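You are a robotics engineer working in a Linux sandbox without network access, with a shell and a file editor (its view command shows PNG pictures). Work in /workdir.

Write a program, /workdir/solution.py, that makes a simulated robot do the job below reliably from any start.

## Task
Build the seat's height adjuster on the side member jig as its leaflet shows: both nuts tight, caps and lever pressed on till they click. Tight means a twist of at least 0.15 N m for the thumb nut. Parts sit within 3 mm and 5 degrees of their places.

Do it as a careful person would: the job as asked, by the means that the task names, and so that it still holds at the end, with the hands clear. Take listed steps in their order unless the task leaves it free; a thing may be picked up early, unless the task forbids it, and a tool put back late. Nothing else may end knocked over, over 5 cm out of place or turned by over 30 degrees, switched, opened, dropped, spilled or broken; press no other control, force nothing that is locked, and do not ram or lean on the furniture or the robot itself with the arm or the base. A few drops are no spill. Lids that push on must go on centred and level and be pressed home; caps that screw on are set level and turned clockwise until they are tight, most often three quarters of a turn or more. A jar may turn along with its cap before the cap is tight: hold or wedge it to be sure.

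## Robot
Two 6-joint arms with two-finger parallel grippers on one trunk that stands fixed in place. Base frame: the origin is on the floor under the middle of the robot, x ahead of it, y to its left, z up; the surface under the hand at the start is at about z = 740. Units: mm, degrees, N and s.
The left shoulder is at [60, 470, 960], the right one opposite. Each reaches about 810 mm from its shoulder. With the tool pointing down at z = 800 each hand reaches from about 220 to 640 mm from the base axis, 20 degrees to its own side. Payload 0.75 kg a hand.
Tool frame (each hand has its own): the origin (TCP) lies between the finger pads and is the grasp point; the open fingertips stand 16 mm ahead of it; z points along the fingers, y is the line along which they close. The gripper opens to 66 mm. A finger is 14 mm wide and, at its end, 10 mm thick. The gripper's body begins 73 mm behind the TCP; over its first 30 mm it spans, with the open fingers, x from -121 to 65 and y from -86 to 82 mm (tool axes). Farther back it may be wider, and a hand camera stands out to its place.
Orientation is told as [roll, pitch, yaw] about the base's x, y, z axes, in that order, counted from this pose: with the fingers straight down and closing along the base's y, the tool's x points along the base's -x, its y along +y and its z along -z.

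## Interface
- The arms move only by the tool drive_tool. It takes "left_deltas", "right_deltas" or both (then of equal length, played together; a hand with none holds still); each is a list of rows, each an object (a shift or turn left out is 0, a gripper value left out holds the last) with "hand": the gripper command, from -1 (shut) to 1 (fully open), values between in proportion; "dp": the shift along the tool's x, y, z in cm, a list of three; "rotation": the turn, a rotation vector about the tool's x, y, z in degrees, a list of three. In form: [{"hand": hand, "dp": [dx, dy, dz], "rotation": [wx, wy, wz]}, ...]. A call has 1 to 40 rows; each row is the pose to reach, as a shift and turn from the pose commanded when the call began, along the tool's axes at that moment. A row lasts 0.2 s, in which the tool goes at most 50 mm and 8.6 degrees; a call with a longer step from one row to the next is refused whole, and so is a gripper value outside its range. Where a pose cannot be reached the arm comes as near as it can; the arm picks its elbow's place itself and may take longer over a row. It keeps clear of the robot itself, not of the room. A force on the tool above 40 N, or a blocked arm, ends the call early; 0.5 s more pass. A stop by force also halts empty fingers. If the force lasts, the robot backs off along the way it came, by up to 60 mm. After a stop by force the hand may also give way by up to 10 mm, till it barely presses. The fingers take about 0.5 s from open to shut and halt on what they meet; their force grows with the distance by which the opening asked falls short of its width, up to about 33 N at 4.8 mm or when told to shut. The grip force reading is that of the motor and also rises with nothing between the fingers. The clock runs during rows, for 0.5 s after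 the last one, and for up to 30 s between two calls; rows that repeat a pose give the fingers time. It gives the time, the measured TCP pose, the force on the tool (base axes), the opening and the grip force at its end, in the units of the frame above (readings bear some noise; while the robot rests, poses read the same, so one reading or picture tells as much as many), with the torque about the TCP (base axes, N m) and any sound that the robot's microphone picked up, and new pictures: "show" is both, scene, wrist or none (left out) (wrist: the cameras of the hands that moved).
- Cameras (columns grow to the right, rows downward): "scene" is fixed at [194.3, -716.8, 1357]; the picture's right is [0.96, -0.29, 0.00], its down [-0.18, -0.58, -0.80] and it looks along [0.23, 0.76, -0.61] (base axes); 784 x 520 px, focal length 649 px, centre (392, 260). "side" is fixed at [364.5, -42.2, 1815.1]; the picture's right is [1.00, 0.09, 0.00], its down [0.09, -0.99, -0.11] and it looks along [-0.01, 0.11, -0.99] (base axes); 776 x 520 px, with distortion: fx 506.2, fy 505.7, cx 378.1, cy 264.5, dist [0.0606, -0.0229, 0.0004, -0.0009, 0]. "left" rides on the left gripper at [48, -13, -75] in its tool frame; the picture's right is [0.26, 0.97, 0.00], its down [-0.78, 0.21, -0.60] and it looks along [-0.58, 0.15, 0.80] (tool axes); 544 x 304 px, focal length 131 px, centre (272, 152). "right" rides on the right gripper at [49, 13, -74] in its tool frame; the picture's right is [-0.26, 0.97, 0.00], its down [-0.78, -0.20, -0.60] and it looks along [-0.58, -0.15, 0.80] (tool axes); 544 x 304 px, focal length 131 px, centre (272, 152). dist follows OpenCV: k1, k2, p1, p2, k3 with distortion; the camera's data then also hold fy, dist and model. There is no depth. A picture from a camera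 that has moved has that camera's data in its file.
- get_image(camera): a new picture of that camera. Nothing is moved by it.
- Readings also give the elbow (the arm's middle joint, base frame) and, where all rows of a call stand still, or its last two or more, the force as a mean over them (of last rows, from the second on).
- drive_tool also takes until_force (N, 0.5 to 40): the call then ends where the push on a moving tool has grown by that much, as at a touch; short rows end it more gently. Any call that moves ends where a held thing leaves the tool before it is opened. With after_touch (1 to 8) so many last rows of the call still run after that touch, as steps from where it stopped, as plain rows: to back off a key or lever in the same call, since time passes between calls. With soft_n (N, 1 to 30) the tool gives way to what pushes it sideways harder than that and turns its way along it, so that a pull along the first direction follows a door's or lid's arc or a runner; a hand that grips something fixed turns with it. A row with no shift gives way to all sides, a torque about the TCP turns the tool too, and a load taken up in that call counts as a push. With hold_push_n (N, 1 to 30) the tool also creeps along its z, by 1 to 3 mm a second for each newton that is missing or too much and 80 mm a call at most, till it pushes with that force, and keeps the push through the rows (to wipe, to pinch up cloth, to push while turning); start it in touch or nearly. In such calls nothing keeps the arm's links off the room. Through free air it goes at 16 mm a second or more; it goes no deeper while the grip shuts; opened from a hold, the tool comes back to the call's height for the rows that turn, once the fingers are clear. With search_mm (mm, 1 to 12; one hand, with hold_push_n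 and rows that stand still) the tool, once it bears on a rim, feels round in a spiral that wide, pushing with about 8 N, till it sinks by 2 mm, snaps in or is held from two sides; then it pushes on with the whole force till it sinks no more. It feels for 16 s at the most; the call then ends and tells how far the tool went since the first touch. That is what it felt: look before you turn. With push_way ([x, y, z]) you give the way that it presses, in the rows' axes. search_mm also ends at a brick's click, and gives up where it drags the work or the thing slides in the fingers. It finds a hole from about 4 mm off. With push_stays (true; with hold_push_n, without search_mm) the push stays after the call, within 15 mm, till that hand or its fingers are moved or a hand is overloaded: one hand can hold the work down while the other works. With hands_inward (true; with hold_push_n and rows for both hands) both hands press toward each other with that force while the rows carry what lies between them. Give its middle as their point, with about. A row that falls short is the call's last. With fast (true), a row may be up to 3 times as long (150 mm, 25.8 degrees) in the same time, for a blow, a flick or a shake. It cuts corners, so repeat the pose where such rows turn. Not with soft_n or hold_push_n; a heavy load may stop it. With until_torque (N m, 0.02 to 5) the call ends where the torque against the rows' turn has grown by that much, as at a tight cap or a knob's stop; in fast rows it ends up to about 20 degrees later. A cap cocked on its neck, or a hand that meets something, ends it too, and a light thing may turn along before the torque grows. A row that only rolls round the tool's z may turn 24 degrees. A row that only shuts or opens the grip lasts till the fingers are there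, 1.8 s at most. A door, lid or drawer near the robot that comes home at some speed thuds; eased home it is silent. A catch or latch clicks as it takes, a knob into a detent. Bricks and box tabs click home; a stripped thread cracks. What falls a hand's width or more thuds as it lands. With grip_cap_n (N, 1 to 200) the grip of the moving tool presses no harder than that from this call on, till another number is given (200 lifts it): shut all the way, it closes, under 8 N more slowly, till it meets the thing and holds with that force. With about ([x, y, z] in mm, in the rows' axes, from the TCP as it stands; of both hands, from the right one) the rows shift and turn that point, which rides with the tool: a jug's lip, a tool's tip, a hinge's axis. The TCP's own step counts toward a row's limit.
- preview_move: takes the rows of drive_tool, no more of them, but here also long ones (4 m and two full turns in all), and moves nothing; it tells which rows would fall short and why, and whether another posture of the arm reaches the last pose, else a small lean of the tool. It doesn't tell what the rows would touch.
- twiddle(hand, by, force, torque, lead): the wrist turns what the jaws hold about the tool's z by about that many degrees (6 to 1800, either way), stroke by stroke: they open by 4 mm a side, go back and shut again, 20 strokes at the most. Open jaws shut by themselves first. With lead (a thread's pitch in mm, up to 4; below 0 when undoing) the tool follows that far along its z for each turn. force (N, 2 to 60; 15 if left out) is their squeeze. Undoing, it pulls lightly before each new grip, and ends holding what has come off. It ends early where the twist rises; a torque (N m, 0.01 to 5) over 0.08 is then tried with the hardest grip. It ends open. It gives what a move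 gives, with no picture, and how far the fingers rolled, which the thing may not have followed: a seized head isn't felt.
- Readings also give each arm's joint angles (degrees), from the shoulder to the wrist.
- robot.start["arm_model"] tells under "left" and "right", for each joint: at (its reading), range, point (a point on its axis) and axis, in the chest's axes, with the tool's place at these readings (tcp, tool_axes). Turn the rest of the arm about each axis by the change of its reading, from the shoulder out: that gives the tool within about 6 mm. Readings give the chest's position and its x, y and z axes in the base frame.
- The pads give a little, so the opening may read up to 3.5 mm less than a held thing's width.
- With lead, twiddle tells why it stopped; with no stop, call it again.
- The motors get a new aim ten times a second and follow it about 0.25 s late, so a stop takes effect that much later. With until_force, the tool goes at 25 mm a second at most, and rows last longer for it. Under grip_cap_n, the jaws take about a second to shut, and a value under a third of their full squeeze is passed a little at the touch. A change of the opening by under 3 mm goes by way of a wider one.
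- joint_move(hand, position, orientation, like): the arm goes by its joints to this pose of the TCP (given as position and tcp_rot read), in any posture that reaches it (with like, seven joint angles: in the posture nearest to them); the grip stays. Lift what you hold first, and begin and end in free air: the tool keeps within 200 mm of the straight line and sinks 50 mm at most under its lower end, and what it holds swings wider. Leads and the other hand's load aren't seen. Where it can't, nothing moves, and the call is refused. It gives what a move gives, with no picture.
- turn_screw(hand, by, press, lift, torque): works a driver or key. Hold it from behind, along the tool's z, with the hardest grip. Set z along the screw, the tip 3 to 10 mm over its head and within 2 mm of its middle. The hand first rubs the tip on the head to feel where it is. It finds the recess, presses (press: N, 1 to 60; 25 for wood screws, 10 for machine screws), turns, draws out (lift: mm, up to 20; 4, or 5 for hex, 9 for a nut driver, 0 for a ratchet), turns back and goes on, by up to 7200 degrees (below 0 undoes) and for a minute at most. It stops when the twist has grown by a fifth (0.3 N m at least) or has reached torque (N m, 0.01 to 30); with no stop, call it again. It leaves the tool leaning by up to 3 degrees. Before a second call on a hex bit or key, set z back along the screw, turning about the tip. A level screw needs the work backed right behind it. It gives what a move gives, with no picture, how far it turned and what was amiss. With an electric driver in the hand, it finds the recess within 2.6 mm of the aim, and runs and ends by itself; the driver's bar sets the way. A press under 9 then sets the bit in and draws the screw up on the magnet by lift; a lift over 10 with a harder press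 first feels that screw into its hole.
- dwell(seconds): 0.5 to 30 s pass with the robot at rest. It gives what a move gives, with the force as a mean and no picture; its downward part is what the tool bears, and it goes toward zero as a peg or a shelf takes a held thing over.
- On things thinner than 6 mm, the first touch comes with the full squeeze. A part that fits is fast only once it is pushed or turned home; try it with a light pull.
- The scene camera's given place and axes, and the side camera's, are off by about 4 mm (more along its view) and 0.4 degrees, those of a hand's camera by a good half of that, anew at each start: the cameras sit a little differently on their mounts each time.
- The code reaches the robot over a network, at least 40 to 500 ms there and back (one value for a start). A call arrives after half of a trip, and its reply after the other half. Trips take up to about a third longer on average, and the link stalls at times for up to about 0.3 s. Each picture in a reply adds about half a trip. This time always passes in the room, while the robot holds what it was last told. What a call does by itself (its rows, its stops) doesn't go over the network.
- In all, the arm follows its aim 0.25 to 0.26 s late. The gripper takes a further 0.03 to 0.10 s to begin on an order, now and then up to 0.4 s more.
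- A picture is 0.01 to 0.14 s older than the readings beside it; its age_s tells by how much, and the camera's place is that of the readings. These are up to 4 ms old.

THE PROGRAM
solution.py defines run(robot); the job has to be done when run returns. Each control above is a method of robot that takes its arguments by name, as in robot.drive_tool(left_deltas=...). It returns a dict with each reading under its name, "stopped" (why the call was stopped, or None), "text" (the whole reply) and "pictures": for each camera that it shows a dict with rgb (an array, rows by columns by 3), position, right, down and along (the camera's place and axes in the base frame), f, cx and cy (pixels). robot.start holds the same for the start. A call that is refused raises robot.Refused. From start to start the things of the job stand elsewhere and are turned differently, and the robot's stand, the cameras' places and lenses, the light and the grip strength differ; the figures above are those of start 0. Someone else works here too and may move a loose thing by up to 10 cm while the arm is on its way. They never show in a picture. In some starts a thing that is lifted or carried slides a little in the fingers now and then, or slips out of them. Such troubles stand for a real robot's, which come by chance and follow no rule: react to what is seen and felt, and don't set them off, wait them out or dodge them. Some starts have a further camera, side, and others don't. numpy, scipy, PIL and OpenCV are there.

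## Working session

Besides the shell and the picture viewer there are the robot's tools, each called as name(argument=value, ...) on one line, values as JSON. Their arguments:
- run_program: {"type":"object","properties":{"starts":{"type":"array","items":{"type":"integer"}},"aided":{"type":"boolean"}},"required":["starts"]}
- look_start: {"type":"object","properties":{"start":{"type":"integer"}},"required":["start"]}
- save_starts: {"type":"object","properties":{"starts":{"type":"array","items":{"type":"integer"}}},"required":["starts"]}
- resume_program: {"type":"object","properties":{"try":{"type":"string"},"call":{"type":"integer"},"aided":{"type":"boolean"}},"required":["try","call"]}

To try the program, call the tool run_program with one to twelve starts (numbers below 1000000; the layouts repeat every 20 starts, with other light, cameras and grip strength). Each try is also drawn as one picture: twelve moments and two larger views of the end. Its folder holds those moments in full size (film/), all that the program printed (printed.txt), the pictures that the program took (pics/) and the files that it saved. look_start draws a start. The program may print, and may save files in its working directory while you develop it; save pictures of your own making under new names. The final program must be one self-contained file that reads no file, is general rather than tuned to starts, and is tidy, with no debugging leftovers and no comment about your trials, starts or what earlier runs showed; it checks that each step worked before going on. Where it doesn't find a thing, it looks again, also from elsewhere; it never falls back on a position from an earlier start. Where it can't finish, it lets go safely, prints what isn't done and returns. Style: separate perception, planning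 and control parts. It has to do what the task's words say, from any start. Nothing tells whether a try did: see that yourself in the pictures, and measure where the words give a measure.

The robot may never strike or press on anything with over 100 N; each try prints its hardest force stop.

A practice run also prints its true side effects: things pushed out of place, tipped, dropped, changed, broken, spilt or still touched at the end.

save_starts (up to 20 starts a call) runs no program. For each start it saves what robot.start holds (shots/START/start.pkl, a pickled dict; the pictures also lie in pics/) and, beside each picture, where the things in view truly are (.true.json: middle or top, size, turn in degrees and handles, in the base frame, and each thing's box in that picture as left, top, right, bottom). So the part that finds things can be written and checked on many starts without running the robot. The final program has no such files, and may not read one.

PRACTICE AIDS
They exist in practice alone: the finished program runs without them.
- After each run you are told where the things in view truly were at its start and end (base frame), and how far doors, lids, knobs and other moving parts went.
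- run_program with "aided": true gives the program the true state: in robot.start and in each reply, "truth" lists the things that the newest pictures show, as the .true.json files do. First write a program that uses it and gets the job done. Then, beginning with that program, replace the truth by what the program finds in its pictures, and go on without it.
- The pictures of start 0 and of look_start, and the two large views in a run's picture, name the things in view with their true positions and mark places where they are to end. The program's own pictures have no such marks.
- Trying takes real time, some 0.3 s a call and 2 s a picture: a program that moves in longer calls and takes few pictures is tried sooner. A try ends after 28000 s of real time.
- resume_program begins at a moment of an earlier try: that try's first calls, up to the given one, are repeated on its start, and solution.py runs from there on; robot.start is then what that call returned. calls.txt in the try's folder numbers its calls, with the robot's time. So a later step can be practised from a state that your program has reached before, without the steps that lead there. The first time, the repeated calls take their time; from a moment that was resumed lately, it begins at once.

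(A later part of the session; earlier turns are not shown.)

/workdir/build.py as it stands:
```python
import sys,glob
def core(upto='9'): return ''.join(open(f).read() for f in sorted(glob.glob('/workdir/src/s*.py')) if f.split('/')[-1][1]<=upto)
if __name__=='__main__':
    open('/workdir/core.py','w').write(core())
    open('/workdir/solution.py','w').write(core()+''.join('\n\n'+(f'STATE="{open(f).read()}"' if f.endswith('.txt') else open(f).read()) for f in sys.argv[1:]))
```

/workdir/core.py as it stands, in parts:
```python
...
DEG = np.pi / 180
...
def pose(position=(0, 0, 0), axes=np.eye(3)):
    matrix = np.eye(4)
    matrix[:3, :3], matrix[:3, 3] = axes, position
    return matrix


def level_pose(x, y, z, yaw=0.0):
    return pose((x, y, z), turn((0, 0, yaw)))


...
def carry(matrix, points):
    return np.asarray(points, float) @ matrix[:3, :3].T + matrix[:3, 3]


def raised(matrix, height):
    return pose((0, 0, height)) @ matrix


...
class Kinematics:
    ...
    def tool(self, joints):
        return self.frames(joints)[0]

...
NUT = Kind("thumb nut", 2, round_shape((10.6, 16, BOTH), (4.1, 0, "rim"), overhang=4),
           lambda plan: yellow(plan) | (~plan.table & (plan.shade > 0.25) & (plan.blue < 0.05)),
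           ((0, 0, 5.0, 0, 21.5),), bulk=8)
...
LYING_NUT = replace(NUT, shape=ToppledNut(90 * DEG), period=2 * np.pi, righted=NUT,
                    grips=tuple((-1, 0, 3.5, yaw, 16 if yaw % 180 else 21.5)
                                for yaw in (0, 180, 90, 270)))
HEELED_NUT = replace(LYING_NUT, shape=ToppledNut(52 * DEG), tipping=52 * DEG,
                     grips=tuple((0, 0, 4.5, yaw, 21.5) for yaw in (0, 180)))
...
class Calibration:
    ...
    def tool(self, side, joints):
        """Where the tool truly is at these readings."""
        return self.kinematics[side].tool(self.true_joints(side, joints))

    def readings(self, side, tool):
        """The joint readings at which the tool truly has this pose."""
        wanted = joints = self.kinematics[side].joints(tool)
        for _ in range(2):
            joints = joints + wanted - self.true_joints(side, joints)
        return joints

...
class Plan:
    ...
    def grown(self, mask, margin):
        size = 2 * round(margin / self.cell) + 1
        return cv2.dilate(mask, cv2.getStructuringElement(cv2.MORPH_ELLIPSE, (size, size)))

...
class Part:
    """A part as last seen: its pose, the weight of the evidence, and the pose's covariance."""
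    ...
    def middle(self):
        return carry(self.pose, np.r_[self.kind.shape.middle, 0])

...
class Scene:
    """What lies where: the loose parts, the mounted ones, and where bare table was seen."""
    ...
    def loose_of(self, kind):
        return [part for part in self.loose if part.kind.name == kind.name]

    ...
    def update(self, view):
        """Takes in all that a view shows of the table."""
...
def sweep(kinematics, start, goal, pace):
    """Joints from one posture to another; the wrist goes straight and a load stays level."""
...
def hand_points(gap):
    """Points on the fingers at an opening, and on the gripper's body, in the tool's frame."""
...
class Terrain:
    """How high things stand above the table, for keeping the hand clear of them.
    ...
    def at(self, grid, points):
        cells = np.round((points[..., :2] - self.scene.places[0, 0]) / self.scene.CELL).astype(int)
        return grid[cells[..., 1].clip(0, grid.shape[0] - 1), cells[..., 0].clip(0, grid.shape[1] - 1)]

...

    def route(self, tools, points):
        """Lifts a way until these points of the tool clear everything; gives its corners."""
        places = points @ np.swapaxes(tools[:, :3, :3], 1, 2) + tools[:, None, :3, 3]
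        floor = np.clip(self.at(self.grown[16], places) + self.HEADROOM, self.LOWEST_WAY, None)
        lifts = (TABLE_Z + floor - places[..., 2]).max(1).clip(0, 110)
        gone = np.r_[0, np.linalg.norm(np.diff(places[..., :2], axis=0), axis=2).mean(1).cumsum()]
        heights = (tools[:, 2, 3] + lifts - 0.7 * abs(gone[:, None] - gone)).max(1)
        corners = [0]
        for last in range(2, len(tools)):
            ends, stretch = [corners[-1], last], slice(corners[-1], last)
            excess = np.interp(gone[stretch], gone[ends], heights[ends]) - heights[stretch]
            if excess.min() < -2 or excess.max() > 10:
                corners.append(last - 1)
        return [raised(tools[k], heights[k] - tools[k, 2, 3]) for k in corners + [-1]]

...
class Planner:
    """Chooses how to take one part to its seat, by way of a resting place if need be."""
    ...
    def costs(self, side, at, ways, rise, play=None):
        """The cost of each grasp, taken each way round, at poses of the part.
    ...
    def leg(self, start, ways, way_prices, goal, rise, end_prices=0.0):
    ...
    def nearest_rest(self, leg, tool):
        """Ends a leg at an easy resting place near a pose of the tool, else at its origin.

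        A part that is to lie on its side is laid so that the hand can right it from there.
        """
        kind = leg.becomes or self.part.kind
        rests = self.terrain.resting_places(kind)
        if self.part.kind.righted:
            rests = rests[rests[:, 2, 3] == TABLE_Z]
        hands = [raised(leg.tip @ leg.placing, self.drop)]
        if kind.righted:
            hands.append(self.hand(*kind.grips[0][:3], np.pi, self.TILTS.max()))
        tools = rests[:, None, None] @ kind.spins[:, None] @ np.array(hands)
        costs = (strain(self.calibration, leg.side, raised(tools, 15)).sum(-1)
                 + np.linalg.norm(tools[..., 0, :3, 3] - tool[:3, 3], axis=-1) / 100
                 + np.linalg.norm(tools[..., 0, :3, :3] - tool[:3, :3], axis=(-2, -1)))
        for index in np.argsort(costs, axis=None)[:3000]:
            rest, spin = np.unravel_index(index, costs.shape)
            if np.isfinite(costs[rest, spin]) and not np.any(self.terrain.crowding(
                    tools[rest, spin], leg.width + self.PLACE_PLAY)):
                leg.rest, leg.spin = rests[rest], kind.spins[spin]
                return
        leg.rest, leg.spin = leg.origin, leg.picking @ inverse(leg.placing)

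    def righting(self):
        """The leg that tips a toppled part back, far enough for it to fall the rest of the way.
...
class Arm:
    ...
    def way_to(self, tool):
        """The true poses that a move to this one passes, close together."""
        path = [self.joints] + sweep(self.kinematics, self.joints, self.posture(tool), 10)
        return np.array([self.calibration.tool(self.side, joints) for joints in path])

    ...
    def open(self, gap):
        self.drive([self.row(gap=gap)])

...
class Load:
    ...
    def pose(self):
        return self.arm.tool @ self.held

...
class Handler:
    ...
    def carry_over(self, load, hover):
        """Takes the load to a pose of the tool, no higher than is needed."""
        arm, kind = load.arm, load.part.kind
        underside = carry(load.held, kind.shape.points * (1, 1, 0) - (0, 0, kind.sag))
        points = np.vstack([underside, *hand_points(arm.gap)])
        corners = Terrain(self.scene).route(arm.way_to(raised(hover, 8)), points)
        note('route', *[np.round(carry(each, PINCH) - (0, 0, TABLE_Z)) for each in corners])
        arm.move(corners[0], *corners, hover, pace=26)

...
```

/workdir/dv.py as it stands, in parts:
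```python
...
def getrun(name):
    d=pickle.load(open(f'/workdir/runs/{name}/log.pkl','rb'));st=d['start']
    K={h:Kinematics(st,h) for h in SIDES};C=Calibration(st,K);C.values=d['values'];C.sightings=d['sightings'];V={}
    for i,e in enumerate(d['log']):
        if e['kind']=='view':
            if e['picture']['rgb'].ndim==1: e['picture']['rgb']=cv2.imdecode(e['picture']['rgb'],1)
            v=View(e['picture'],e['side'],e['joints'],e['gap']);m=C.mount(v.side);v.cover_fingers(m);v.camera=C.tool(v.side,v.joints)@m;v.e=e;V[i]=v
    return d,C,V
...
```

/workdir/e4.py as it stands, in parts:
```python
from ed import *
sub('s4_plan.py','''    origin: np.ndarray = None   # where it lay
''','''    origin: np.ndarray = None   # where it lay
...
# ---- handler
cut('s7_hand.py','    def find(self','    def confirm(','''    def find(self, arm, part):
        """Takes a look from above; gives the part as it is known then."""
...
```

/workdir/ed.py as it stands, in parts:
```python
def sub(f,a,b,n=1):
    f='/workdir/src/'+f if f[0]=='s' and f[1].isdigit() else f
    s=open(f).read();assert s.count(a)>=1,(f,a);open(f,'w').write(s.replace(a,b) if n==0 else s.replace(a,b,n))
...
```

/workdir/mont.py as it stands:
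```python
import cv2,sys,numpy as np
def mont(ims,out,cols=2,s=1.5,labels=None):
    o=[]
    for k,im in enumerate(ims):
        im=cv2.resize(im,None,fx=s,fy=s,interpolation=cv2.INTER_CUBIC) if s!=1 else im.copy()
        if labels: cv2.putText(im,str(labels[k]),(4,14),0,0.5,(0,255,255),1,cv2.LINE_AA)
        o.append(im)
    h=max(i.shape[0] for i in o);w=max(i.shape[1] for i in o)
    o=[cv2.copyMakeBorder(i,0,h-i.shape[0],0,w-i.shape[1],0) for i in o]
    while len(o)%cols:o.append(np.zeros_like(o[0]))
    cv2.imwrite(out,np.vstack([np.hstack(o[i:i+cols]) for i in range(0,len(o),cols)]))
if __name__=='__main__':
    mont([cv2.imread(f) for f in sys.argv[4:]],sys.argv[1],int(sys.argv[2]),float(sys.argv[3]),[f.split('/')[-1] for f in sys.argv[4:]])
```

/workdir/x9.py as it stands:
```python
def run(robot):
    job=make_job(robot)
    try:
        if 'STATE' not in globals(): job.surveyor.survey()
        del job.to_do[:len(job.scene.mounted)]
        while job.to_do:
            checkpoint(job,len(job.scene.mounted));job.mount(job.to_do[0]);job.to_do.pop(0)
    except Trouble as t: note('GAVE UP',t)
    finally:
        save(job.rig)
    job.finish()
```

```bash
cd /workdir; cat ed.py dv.py nt.sh; ls runs | tail -8; ls runs/033_start0; grep -v -e drift -e approach runs/033_start0/notes.txt | head -70
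```

```text
def sub(f,a,b,n=1):
    f='/workdir/src/'+f if f[0]=='s' and f[1].isdigit() else f
    s=open(f).read();assert s.count(a)>=1,(f,a);open(f,'w').write(s.replace(a,b) if n==0 else s.replace(a,b,n))
def cut(f,a,b,new):
    f='/workdir/src/'+f;s=open(f).read();i=s.index(a);j=s.index(b,i+1) if b else len(s);open(f,'w').write(s[:i]+new+s[j:])
# offline helpers
import build,pickle,sys
open('/workdir/core.py','w').write(build.core())
from core import *
from mont import mont
np.set_printoptions(precision=2,suppress=True,linewidth=200)
def shot(s): return pickle.load(open(f'/workdir/shots/{s}/start.pkl','rb'))
def mkview(rep,h,K): return View(rep['pictures'][h],h,K[h].joints(read_pose(rep,h)),rep[h+'_finger_gap'])
def draw(v,items=(),s=3,crop=None,cover=False,gamma=1):
    im=(255*(v.rgb[:,:,::-1]/255.)**gamma).astype(np.uint8)
    if cover: im=im.copy(); im[v.covered>0,0]=150
    im=cv2.resize(im,None,fx=s,fy=s,interpolation=cv2.INTER_CUBIC)
    for i,(sh,at,*o) in enumerate(items):
        P=carry(at,sh.points[v.visible(sh,at,*o)])
        for u in v.pixels(P): cv2.circle(im,tuple(np.round(((u+.5)*s-.5)*16).astype(int).tolist()),14,[(0,255,255),(255,0,255),(255,255,0)][i%3],-1,cv2.LINE_AA,4)
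    return im if crop is None else im[int(max(0,crop[1])*s):int(crop[3]*s),int(max(0,crop[0])*s):int(crop[2]*s)]
def getrun(name):
    d=pickle.load(open(f'/workdir/runs/{name}/log.pkl','rb'));st=d['start']
    K={h:Kinematics(st,h) for h in SIDES};C=Calibration(st,K);C.values=d['values'];C.sightings=d['sightings'];V={}
    for i,e in enumerate(d['log']):
        if e['kind']=='view':
            if e['picture']['rgb'].ndim==1: e['picture']['rgb']=cv2.imdecode(e['picture']['rgb'],1)
            v=View(e['picture'],e['side'],e['joints'],e['gap']);m=C.mount(v.side);v.cover_fingers(m);v.camera=C.tool(v.side,v.joints)@m;v.e=e;V[i]=v
    return d,C,V
def around(v,p,r=60,s=4,items=(),gamma=.8):
    u=v.pixels(carry(inverse(v.camera),np.array([p],float)))[0];return draw(v,items,s,(u[0]-r,u[1]-r*.75,u[0]+r,u[1]+r*.75),gamma=gamma)
def refit(C,V,fingers=True):
    C.sightings=[];K=C.kinematics
    for h in SIDES:
        for v in [v for v in V.values() if v.side==h and v.gap>60][:3]:
            at,cov=C.expect(h);f=v.fit(Fingers(v.gap),at,cov,(8,6,4,3,2,1.5))
            if f.agreement>.85:C.sightings.append((h,None,f.pose,np.linalg.solve(np.eye(6)+f.information@C.wobble(h,f.pose),f.information),f.pull*0))
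    fits=[]
    for v in V.values():
        at,cov=C.expect(v.side,v.joints);f=v.fit(JIG,at,C.wobble(v.side,at)*25,(3,2,1.5))
        if f.agreement>.7 and f.seen>60: fits.append((v,f))
    for v,f in fits:
        blur=np.eye(6)+f.information@C.wobble(v.side,f.pose);C.sightings.append((v.side,v.joints,f.pose,np.linalg.solve(blur,f.information),np.linalg.solve(blur,f.pull)))
    for _ in range(4): C.add(v.side,v.joints,Fit(f.pose))
    for v in V.values(): v.camera=C.tool(v.side,v.joints)@C.mount(v.side)
def ortho(v,T,z,x0,x1,y0,y1,res=.2,grid=10):
    x,y=np.meshgrid(np.arange(x0,x1,res),np.arange(y1,y0,-res));u=v.pixels(carry(inverse(v.camera)@T,np.dstack([x,y,0*x+z]))).astype(np.float32)
    im=cv2.remap((255*(v.rgb[:,:,::-1]/255.)**.8).astype(np.uint8),u[...,0],u[...,1],cv2.INTER_CUBIC)
    for a in range(int(np.ceil(x0/grid))*grid,x1,grid):
        for b in range(int(np.ceil(y0/grid))*grid,y1,grid): cv2.circle(im,(int((a-x0)/res),int((y1-b)/res)),2 if a==0 or b==0 else 1,(0,0,255),-1)
    return im
grep -v "  track\|  jig\|CHECKPOINT\|  approach\|  drift" runs/$1/notes.txt | sed 's/; the commanded pose is now the measured one//g; s/stopped in row [0-9]* ([a-z]* hand)://g; s/  */ /g' | cut -c1-${2:-190}
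032_start312
032_start313
032_start319
032_start331
033_start0
033_start308
033_start319
033_start331
calls.txt
film
film.png
log.pkl
notes.txt
pics
printed.txt
solution.py
41 TEST over
41 TOPPLE 90 9.72 True
49 route [ 391. -145.   26.] [ 454. -152.   32.] [ 448. -183.   33.]
51   track 50 thumb nut True 0.88 0.49 [-0.04  0.26 -0.26] [-0.71 -0.01  0.  ] z 21.67 gap 20.8
57   track 56 thumb nut True 0.71 1.18 [-2.14 -0.58 -0.06] [ 0.   -0.02 -0.82] z -0.06 gap 65.2
57    postures 0.29 0.46 0.89
57 NOW 8 0.85 135.77
57 TOPPLE2 9.96 True
69 route [ 440. -178.   28.] [ 458. -193.   31.] [ 465. -200.   31.]
76 PART up [ 458.48 -194.39  739.89] 0.0 0.0
76 LEG right 0.51 0.0 False None
78   track 77 thumb nut True 0.94 0.78 [ 0.02  0.01 -0.17] [-0.01 -0.   -0.  ] z -0.28 gap 66.0
78    postures 1.18 0.34 0.54
80   track 79 thumb nut True 0.8 0.8 [-1.96  0.38 -0.62] [-0.01 -0.01  0.  ] z -0.9 gap 37.0
80    postures 1.04 1.13
80 TROUBLE the thumb nut does not lie as it seemed to
82 PART upturned [ 460.59 -195.11  739.15] 0.0 0.93
82 LEG right 9.85 31.0 True [ 474.75 -209.57  740.  ]
84   track 83 thumb nut True 0.99 0.79 [ 0.27 -0.34 -0.07] [ 0.   -0.01 -0.  ] z -0.92 gap 66.0
84    postures 1.23 0.37 0.71
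86   track 85 thumb nut True 0.88 0.77 [-0.19  0.05 -0.21] [-0.01  0.01  0.  ] z -1.13 gap 37.3
86    postures 1.0 1.12
90   track 89 thumb nut True 0.92 0.5 [-0.02 -0.   -0.21] [-0.57 -0.18  0.  ] z -1.34 gap 21.1
90 route [ 459. -194.   27.] [ 498. -194.   33.] [ 477. -213.   33.]
92   track 91 thumb nut True 0.96 0.5 [-0.05 -0.02 -0.08] [-0.37 -0.4   0.  ] z 20.99 gap 21.1
96 PART lying [ 474.04 -210.52  740.  ] -60.34 0.0
96 LEG right 10.05 31.0 True [ 475. -225.  740.]
98   track 97 thumb nut True 0.91 0.89 [-2.3  -1.86 -0.28] [0.   0.01 1.88] z -0.28 gap 65.7
98    postures 0.36 0.4 0.93
100   track 99 thumb nut True 0.8 1.08 [ 0.06  0.11 -0.15] [-0.   -0.   -0.03] z -0.52 gap 39.5
104   track 103 thumb nut True 0.96 0.52 [-0.    0.18  0.07] [-0.16 -0.99 -1.02] z -0.45 gap 20.4
104 route [ 471. -208.   28.] [ 493. -222.   32.] [ 476. -231.   32.]
106   track 105 thumb nut True 0.98 0.57 [-0.94  0.03 -0.28] [-0.11  1.79  0.06] z 17.02 gap 20.4
110 PART up [ 475.02 -223.38  740.  ] 0.0 0.0
110 LEG right 0.5 0.0 False None
112   track 111 thumb nut True 0.98 0.78 [ 0.27  2.9  -0.15] [0.01 0.01 0.  ] z -0.15 gap 65.9
112    postures 1.19 0.28 0.6
114   track 113 thumb nut True 0.98 0.79 [-0.76 -0.06 -0.23] [ 0.   -0.02  0.  ] z -0.38 gap 36.2
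114    postures 1.22 1.1
118   track 117 thumb nut True 0.95 0.52 [-0.13  0.35 -0.26] [-0.07 -0.54 -0.  ] z -0.64 gap 21.2
118 route [ 474. -221.   27.] [ 414. -165.   27.]
120   track 119 thumb nut True 0.95 0.52 [ 0.1   0.05 -0.27] [-0.56  1.58  0.  ] z 10.83 gap 21.2
124 RESCUED 258.7
124 TEST heel
124 TOPPLE 54 1.24 True
132 route [ 413. -165.   25.] [ 420. -142.   32.] [ 413. -146.   32.]
135   track 134 thumb nut True 0.83 0.5 [-0.63  0.26 -0.13] [ 0.69 -0.78  0.  ] z 15.73 gap 20.4
141 PART up [ 416.33 -150.31  739.96] -0.0 0.0
141 LEG right 0.51 0.0 False None
143   track 142 thumb nut True 0.72 0.77 [-0.01 -0.02  0.13] [ 0. -0.  0.] z 0.21 gap 65.7
143    postures 0.34 1.19 0.63
143 TROUBLE the thumb nut does not lie as it seemed to
145 PART heeled [ 415.16 -150.66  740.29] -63.73 0.99
145 LEG left 32.75 40.0 False [325.35 255.35 740.  ]
148   track 147 thumb nut True 0.77 0.77 [ 1.3  -0.05  0.11] [-0.    0.02  0.63] z 0.4 gap 66.0
148    postures 0.18 0.58 0.56
150   track 149 thumb nut True 0.89 0.93 [-0.14 -0.13  0.08] [ 0.   -0.    0.03] z 0.65 gap 36.2
160   track 159 thumb nut True 0.79 0.43 [-0.   -0.22  0.23] [0.02 0.11 0.26] z 0.88 gap 19.9
160 route [ 417. -154.   30.] [395. -84.  45.] [384. -49.  65.] [366.  16.  77.] [363.  29.  85.] [351.  78.  85.] [337. 147.  47.] [327. 221.  45.] [323. 253.  30.]
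163   track 162 thumb nut True 1.0 0.43 [-0.05 -0.08  0.07] [ 0.14 -0.21  0.01] z 10.93 gap 19.9
167 PART heeled [327.1 255.2 740. ] -134.82 0.0
167 TROUBLE no grasp
169 PART heeled [327.1 255.2 740. ] -134.82 0.0
169 TROUBLE no grasp
171 PART heeled [327.1 255.2 740. ] -134.82 0.0
171 TROUBLE no grasp
173 PART heeled [327.1 255.2 740. ] -134.82 0.0
173 TROUBLE no grasp
175 PART heeled [327.1 255.2 740. ] -134.82 0.0
175 TROUBLE no grasp
```

```bash
cd /workdir; cp -r src src_033; cat > e5.py <<'E'
from ed import *
sub('s4_plan.py','''        hands = [raised(leg.tip @ leg.placing, self.drop)]
''','''        hand = leg.tip @ leg.placing
        hands = [raised(hand, max(0, 1 - carry(hand, hand_points(leg.width)[0])[:, 2].min()))]
''')
sub('s4_plan.py','''        corners = [0]
        for last in range(2, len(tools)):
            ends, stretch = [corners[-1], last], slice(corners[-1], last)
            excess = np.interp(gone[stretch], gone[ends], heights[ends]) - heights[stretch]
''','''        corners, wrists = [0], heights - hand * tools[:, 2, 2]
        for last in range(2, len(tools)):
            ends, stretch = [corners[-1], last], slice(corners[-1], last)
            excess = np.interp(gone[stretch], gone[ends], wrists[ends]) - wrists[stretch]
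''')
sub('s4_plan.py','''    def route(self, tools, points):
        """Lifts a way until these points of the tool clear everything; gives its corners."""
''','''    def route(self, tools, points, hand):
        """Lifts a way until these points of the tool clear everything; gives its corners.

        Between corners the wrist goes straight, a hand's length behind the tool.
        """
''')
sub('s7_hand.py','''        corners = Terrain(self.scene).route(arm.way_to(raised(hover, 8)), points)
''','''        way = arm.way_to(raised(hover, 8))
        corners = Terrain(self.scene).route(way, points, arm.kinematics.hand)
''')
E
python3 e5.py
cat > t48.py <<'E'
from dv import *
import core
core.note=lambda *a:0
d,C,V=getrun('033_start0')
S=Scene(C)
for i,v in V.items():
    if i<41: S.update(v)
print([(p.kind.name,p.middle) for p in S.loose])
nut=min(S.loose_of(NUT),key=lambda p:np.linalg.norm(p.middle[:2]-(391,-145)));S.loose.remove(nut)
rng=np.random.default_rng(0)
for kind in (HEELED_NUT,LYING_NUT):
  for x,y,yaw in [(415,-150,-63.7),(327,255,-134.8)]+[(415,-190,a) for a in range(0,360,45)]:
    p=Part(kind,level_pose(x,y,740,yaw*DEG));S.loose.append(p)
    P=Planner(S,p);leg=P.righting();S.loose.remove(p)
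    print(kind is LYING_NUT,x,y,yaw,leg.side,round(leg.cost,1),leg.becomes is not None,None if leg.rest is None else leg.rest[:3,3], None if leg.rest is None else np.arccos(-leg.picking[2,2])/DEG)
    if leg.rest is not None and leg.becomes:
        K=C.kinematics[leg.side];a=C.readings(leg.side,p.pose@leg.picking);b=C.readings(leg.side,raised(leg.rest@leg.spin@leg.tip@leg.placing,20))
        way=np.array([C.tool(leg.side,j) for j in [a]+sweep(K,a,b,10)])
        pts=np.vstack(hand_points(21));cs=Terrain(S).route(way,pts,K.hand);J=[C.readings(leg.side,c) for c in cs]
        path=sum([sweep(K,J[k],J[k+1],10) for k in range(len(J)-1)],[])
        print('     corners',len(cs),'lowest',min(carry(C.tool(leg.side,j),pts)[:,2].min() for j in path)-740)
E
python3 t48.py
```

```text
[('pivot bush', array([357.12, 301.32, 740.  ])), ('retaining cap', array([373.47, 248.54, 739.92])), ('pivot bush', array([299.95, 289.67, 740.  ])), ('retaining cap', array([248.12, 311.55, 739.92])), ('retaining cap', array([325.06, 370.45, 739.97])), ('retaining cap', array([269.87, 396.77, 739.9 ])), ('front link', array([498.37, 278.01, 751.9 ])), ('toothed link', array([533.28, 101.52, 751.96])), ('thumb nut', array([ 393.69, -145.17,  739.88])), ('hub cap', array([ 313.34, -186.33,  739.72])), ('thumb nut', array([ 351.75, -313.18,  739.91])), ('height lever', array([ 565.36, -168.48,  739.77])), ('ratchet unit', array([520.46, -83.32, 739.77]))]
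False 415 -150 -63.7 left inf True [ 340. -135.  740.] 0.0
     corners 5 lowest 23.536797127117097
False 327 255 -134.8 left 0.6 True [325. 255. 740.] 7.999999999999981
     corners 4 lowest 20.36467417516087
False 415 -190 0 right 4.5 True [ 445. -195.  740.] 18.000000000000007
     corners 5 lowest 27.098447469063103
False 415 -190 45 left inf True [ 340. -135.  740.] 0.0
     corners 5 lowest 28.85663311483472
False 415 -190 90 right 0.4 True [ 430. -195.  740.] 7.999999999999981
     corners 4 lowest 18.971143335596025
False 415 -190 135 right 0.6 True [ 430. -195.  740.] 7.999999999999981
     corners 3 lowest 15.281326822863093
False 415 -190 180 right 16.0 True [ 400. -210.  740.] 18.000000000000007
     corners 4 lowest 28.068907927842815
False 415 -190 225 left inf True [ 325. -135.  740.] 0.0
     corners 5 lowest 27.873706642062643
False 415 -190 270 right 0.7 True [ 400. -210.  740.] 7.999999999999981
     corners 4 lowest 21.962795421016267
False 415 -190 315 right 0.5 True [ 430. -195.  740.] 7.999999999999981
     corners 4 lowest 22.17893590288702
True 415 -150 -63.7 right 25.2 False [ 444.75 -149.57  740.  ] 0.0
True 327 255 -134.8 left 11.7 True [310. 240. 740.] 30.999999999999993
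     corners 5 lowest 41.14529567809325
True 415 -190 0 right 11.3 True [ 430. -195.  740.] 30.999999999999993
     corners 5 lowest 17.84585213213211
True 415 -190 45 right 25.4 False [ 399.87 -225.48  740.  ] 0.0
True 415 -190 90 right 12.4 True [ 430. -195.  740.] 24.000000000000004
     corners 5 lowest 16.350847015200316
True 415 -190 135 right 25.4 False [ 445.35 -195.35  740.  ] 0.0
True 415 -190 180 right 25.3 False [ 400.43 -210.25  740.  ] 0.0
True 415 -190 225 right 25.4 False [ 429.75 -194.57  740.  ] 0.0
True 415 -190 270 right 10.6 True [ 415. -210.  740.] 30.999999999999993
     corners 5 lowest 21.42786928938176
True 415 -190 315 right 10.0 True [ 430. -195.  740.] 30.999999999999993
     corners 5 lowest 21.644053169351537
```

```bash
cd /workdir; cat > t49.py <<'E'
exec(open('t48.py').read().split('rng=')[0])
for x,y,yaw in [(415,-150,-63.7),(415,-190,45),(415,-190,180)]:
    p=Part(HEELED_NUT,level_pose(x,y,740,yaw*DEG));S.loose.append(p)
    P=Planner(S,p);S.loose.remove(p)
    print(P.costs('right',p.pose,P.ways,15,15));print(P.costs('right',p.pose,P.ways,15))
    leans = np.arctan2(-P.hands[:, 0, 2], -P.hands[:, 2, 2]);print(leans/DEG);print(P.hands[:,0,0]>0)
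    tools=p.pose@P.hands
    t=tools[0];pts=carry(t,hand_points(36.5)[0]);print('terr',P.terrain.at(P.terrain.grown[2],pts).max(),pts[:,2].min())
T=P.terrain
cv2.imwrite('v/a.png',cv2.resize(np.clip(T.heights*8,0,255).astype(np.uint8)[200:420,20:250],None,fx=3,fy=3,interpolation=0))
print(C.jig)
E
python3 t49.py
```

```text
[('pivot bush', array([357.12, 301.32, 740.  ])), ('retaining cap', array([373.47, 248.54, 739.92])), ('pivot bush', array([299.95, 289.67, 740.  ])), ('retaining cap', array([248.12, 311.55, 739.92])), ('retaining cap', array([325.06, 370.45, 739.97])), ('retaining cap', array([269.87, 396.77, 739.9 ])), ('front link', array([498.37, 278.01, 751.9 ])), ('toothed link', array([533.28, 101.52, 751.96])), ('thumb nut', array([ 393.69, -145.17,  739.88])), ('hub cap', array([ 313.34, -186.33,  739.72])), ('thumb nut', array([ 351.75, -313.18,  739.91])), ('height lever', array([ 565.36, -168.48,  739.77])), ('ratchet unit', array([520.46, -83.32, 739.77]))]
[[inf inf inf inf inf inf inf inf inf inf inf inf inf inf inf inf inf inf inf inf inf inf inf inf inf inf inf inf inf inf inf inf]]
[[0.49 0.53 0.6  0.72 0.87 1.06 1.29 1.85 2.56 3.26 4.05 4.78 0.62 1.06 1.82 2.73 0.37 0.42 0.5  0.64 0.81 1.04 1.31 1.98 2.82 3.63 4.53 5.32 0.48 0.87 1.54 2.35]]
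[ -0.  -3.  -6.  -9. -12. -15. -18. -24. -30. -35. -40. -44.   8.  16.  24.  31.  -0.   3.   6.   9.  12.  15.  18.  24.  30.  35.  40.  44.  -8. -16. -24. -31.]
[False False False False False False False False False False False False False False False False  True  True  True  True  True  True  True  True  True  True  True  True  True  True  True  True]
terr 24.0 744.5
[[inf inf inf inf inf inf inf inf inf inf inf inf inf inf inf inf inf inf inf inf inf inf inf inf inf inf inf inf inf inf inf inf]]
[[0.23 0.25 0.3  0.39 0.52  inf  inf  inf  inf  inf  inf  inf 0.35 0.73 1.4  3.26  inf  inf  inf  inf  inf  inf  inf  inf  inf  inf  inf  inf  inf  inf  inf  inf]]
[ -0.  -3.  -6.  -9. -12. -15. -18. -24. -30. -35. -40. -44.   8.  16.  24.  31.  -0.   3.   6.   9.  12.  15.  18.  24.  30.  35.  40.  44.  -8. -16. -24. -31.]
[False False False False False False False False False False False False False False False False  True  True  True  True  True  True  True  True  True  True  True  True  True  True  True  True]
terr 44.0 744.5
[[ inf  inf  inf  inf  inf  inf 3.   3.52  inf  inf  inf 8.55  inf  inf  inf  inf  inf  inf  inf  inf  inf  inf  inf  inf  inf  inf  inf  inf  inf 2.29 2.93 3.86]]
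[[0.75 0.78 0.86 0.97 1.11 1.29 1.5  2.02  inf  inf  inf 7.05 0.82 1.19  inf  inf 0.26 0.28 0.34 0.45 0.6  0.82 1.1   inf  inf  inf  inf  inf 0.39 0.79 1.43 2.36]]
[ -0.  -3.  -6.  -9. -12. -15. -18. -24. -30. -35. -40. -44.   8.  16.  24.  31.  -0.   3.   6.   9.  12.  15.  18.  24.  30.  35.  40.  44.  -8. -16. -24. -31.]
[False False False False False False False False False False False False False False False False  True  True  True  True  True  True  True  True  True  True  True  True  True  True  True  True]
terr 40.0 744.5
[[  1.    -0.01   0.   365.03]
 [  0.01   1.     0.    61.7 ]
 [  0.     0.     1.   739.93]
 [  0.     0.     0.     1.  ]]
```

View /workdir/v/a.png

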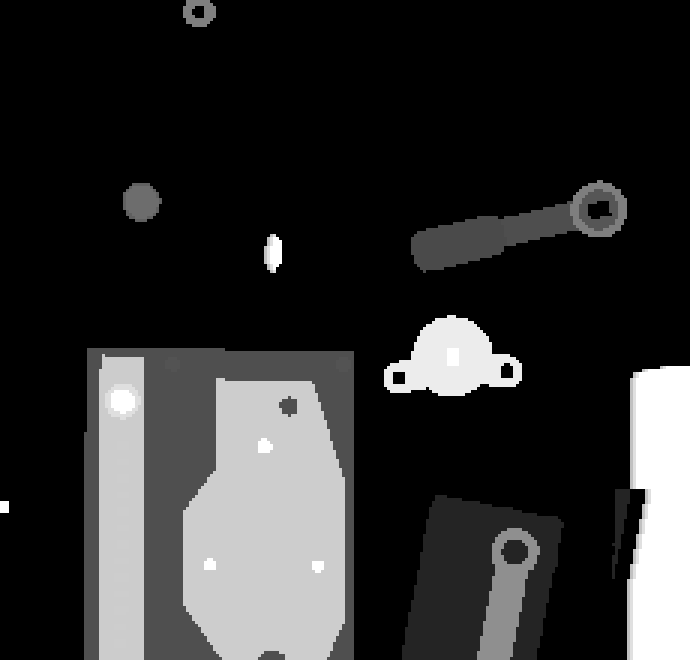

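```bash
cd /workdir; sed -i 's/;S.loose.remove(nut)/;S.vacate(nut)/' t48.py; python3 t48.py | grep -A1 '^False'; python3 build.py dev.py x9.py; du -sh runs; df -h . | tail -1
```

```text
False 415 -150 -63.7 right 0.6 True [ 445. -165.  740.] 7.999999999999981
     corners 5 lowest 21.96433231748449
False 327 255 -134.8 left 0.6 True [325. 255. 740.] 7.999999999999981
     corners 4 lowest 20.36467417516087
False 415 -190 0 right 0.4 True [ 430. -195.  740.] 7.999999999999981
     corners 4 lowest 19.47084219188264
False 415 -190 45 right 0.4 True [ 430. -195.  740.] 7.999999999999981
     corners 4 lowest 21.147915427239468
False 415 -190 90 right 0.4 True [ 430. -195.  740.] 7.999999999999981
     corners 4 lowest 18.971143335596025
False 415 -190 135 right 0.6 True [ 430. -195.  740.] 7.999999999999981
     corners 4 lowest 20.243207060474674
False 415 -190 180 right 0.8 True [ 400. -210.  740.] 7.999999999999981
     corners 5 lowest 22.54046901993422
False 415 -190 225 right 5.0 True [ 385. -225.  740.] 11.999999999999986
     corners 5 lowest 22.430801605591682
False 415 -190 270 right 0.7 True [ 415. -210.  740.] 7.999999999999981
     corners 5 lowest 22.709839787851706
False 415 -190 315 right 0.5 True [ 430. -195.  740.] 7.999999999999981
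     corners 4 lowest 19.192938613625188
1019M	runs
/dev/vda        252G  2.8G   79G   4% /
```

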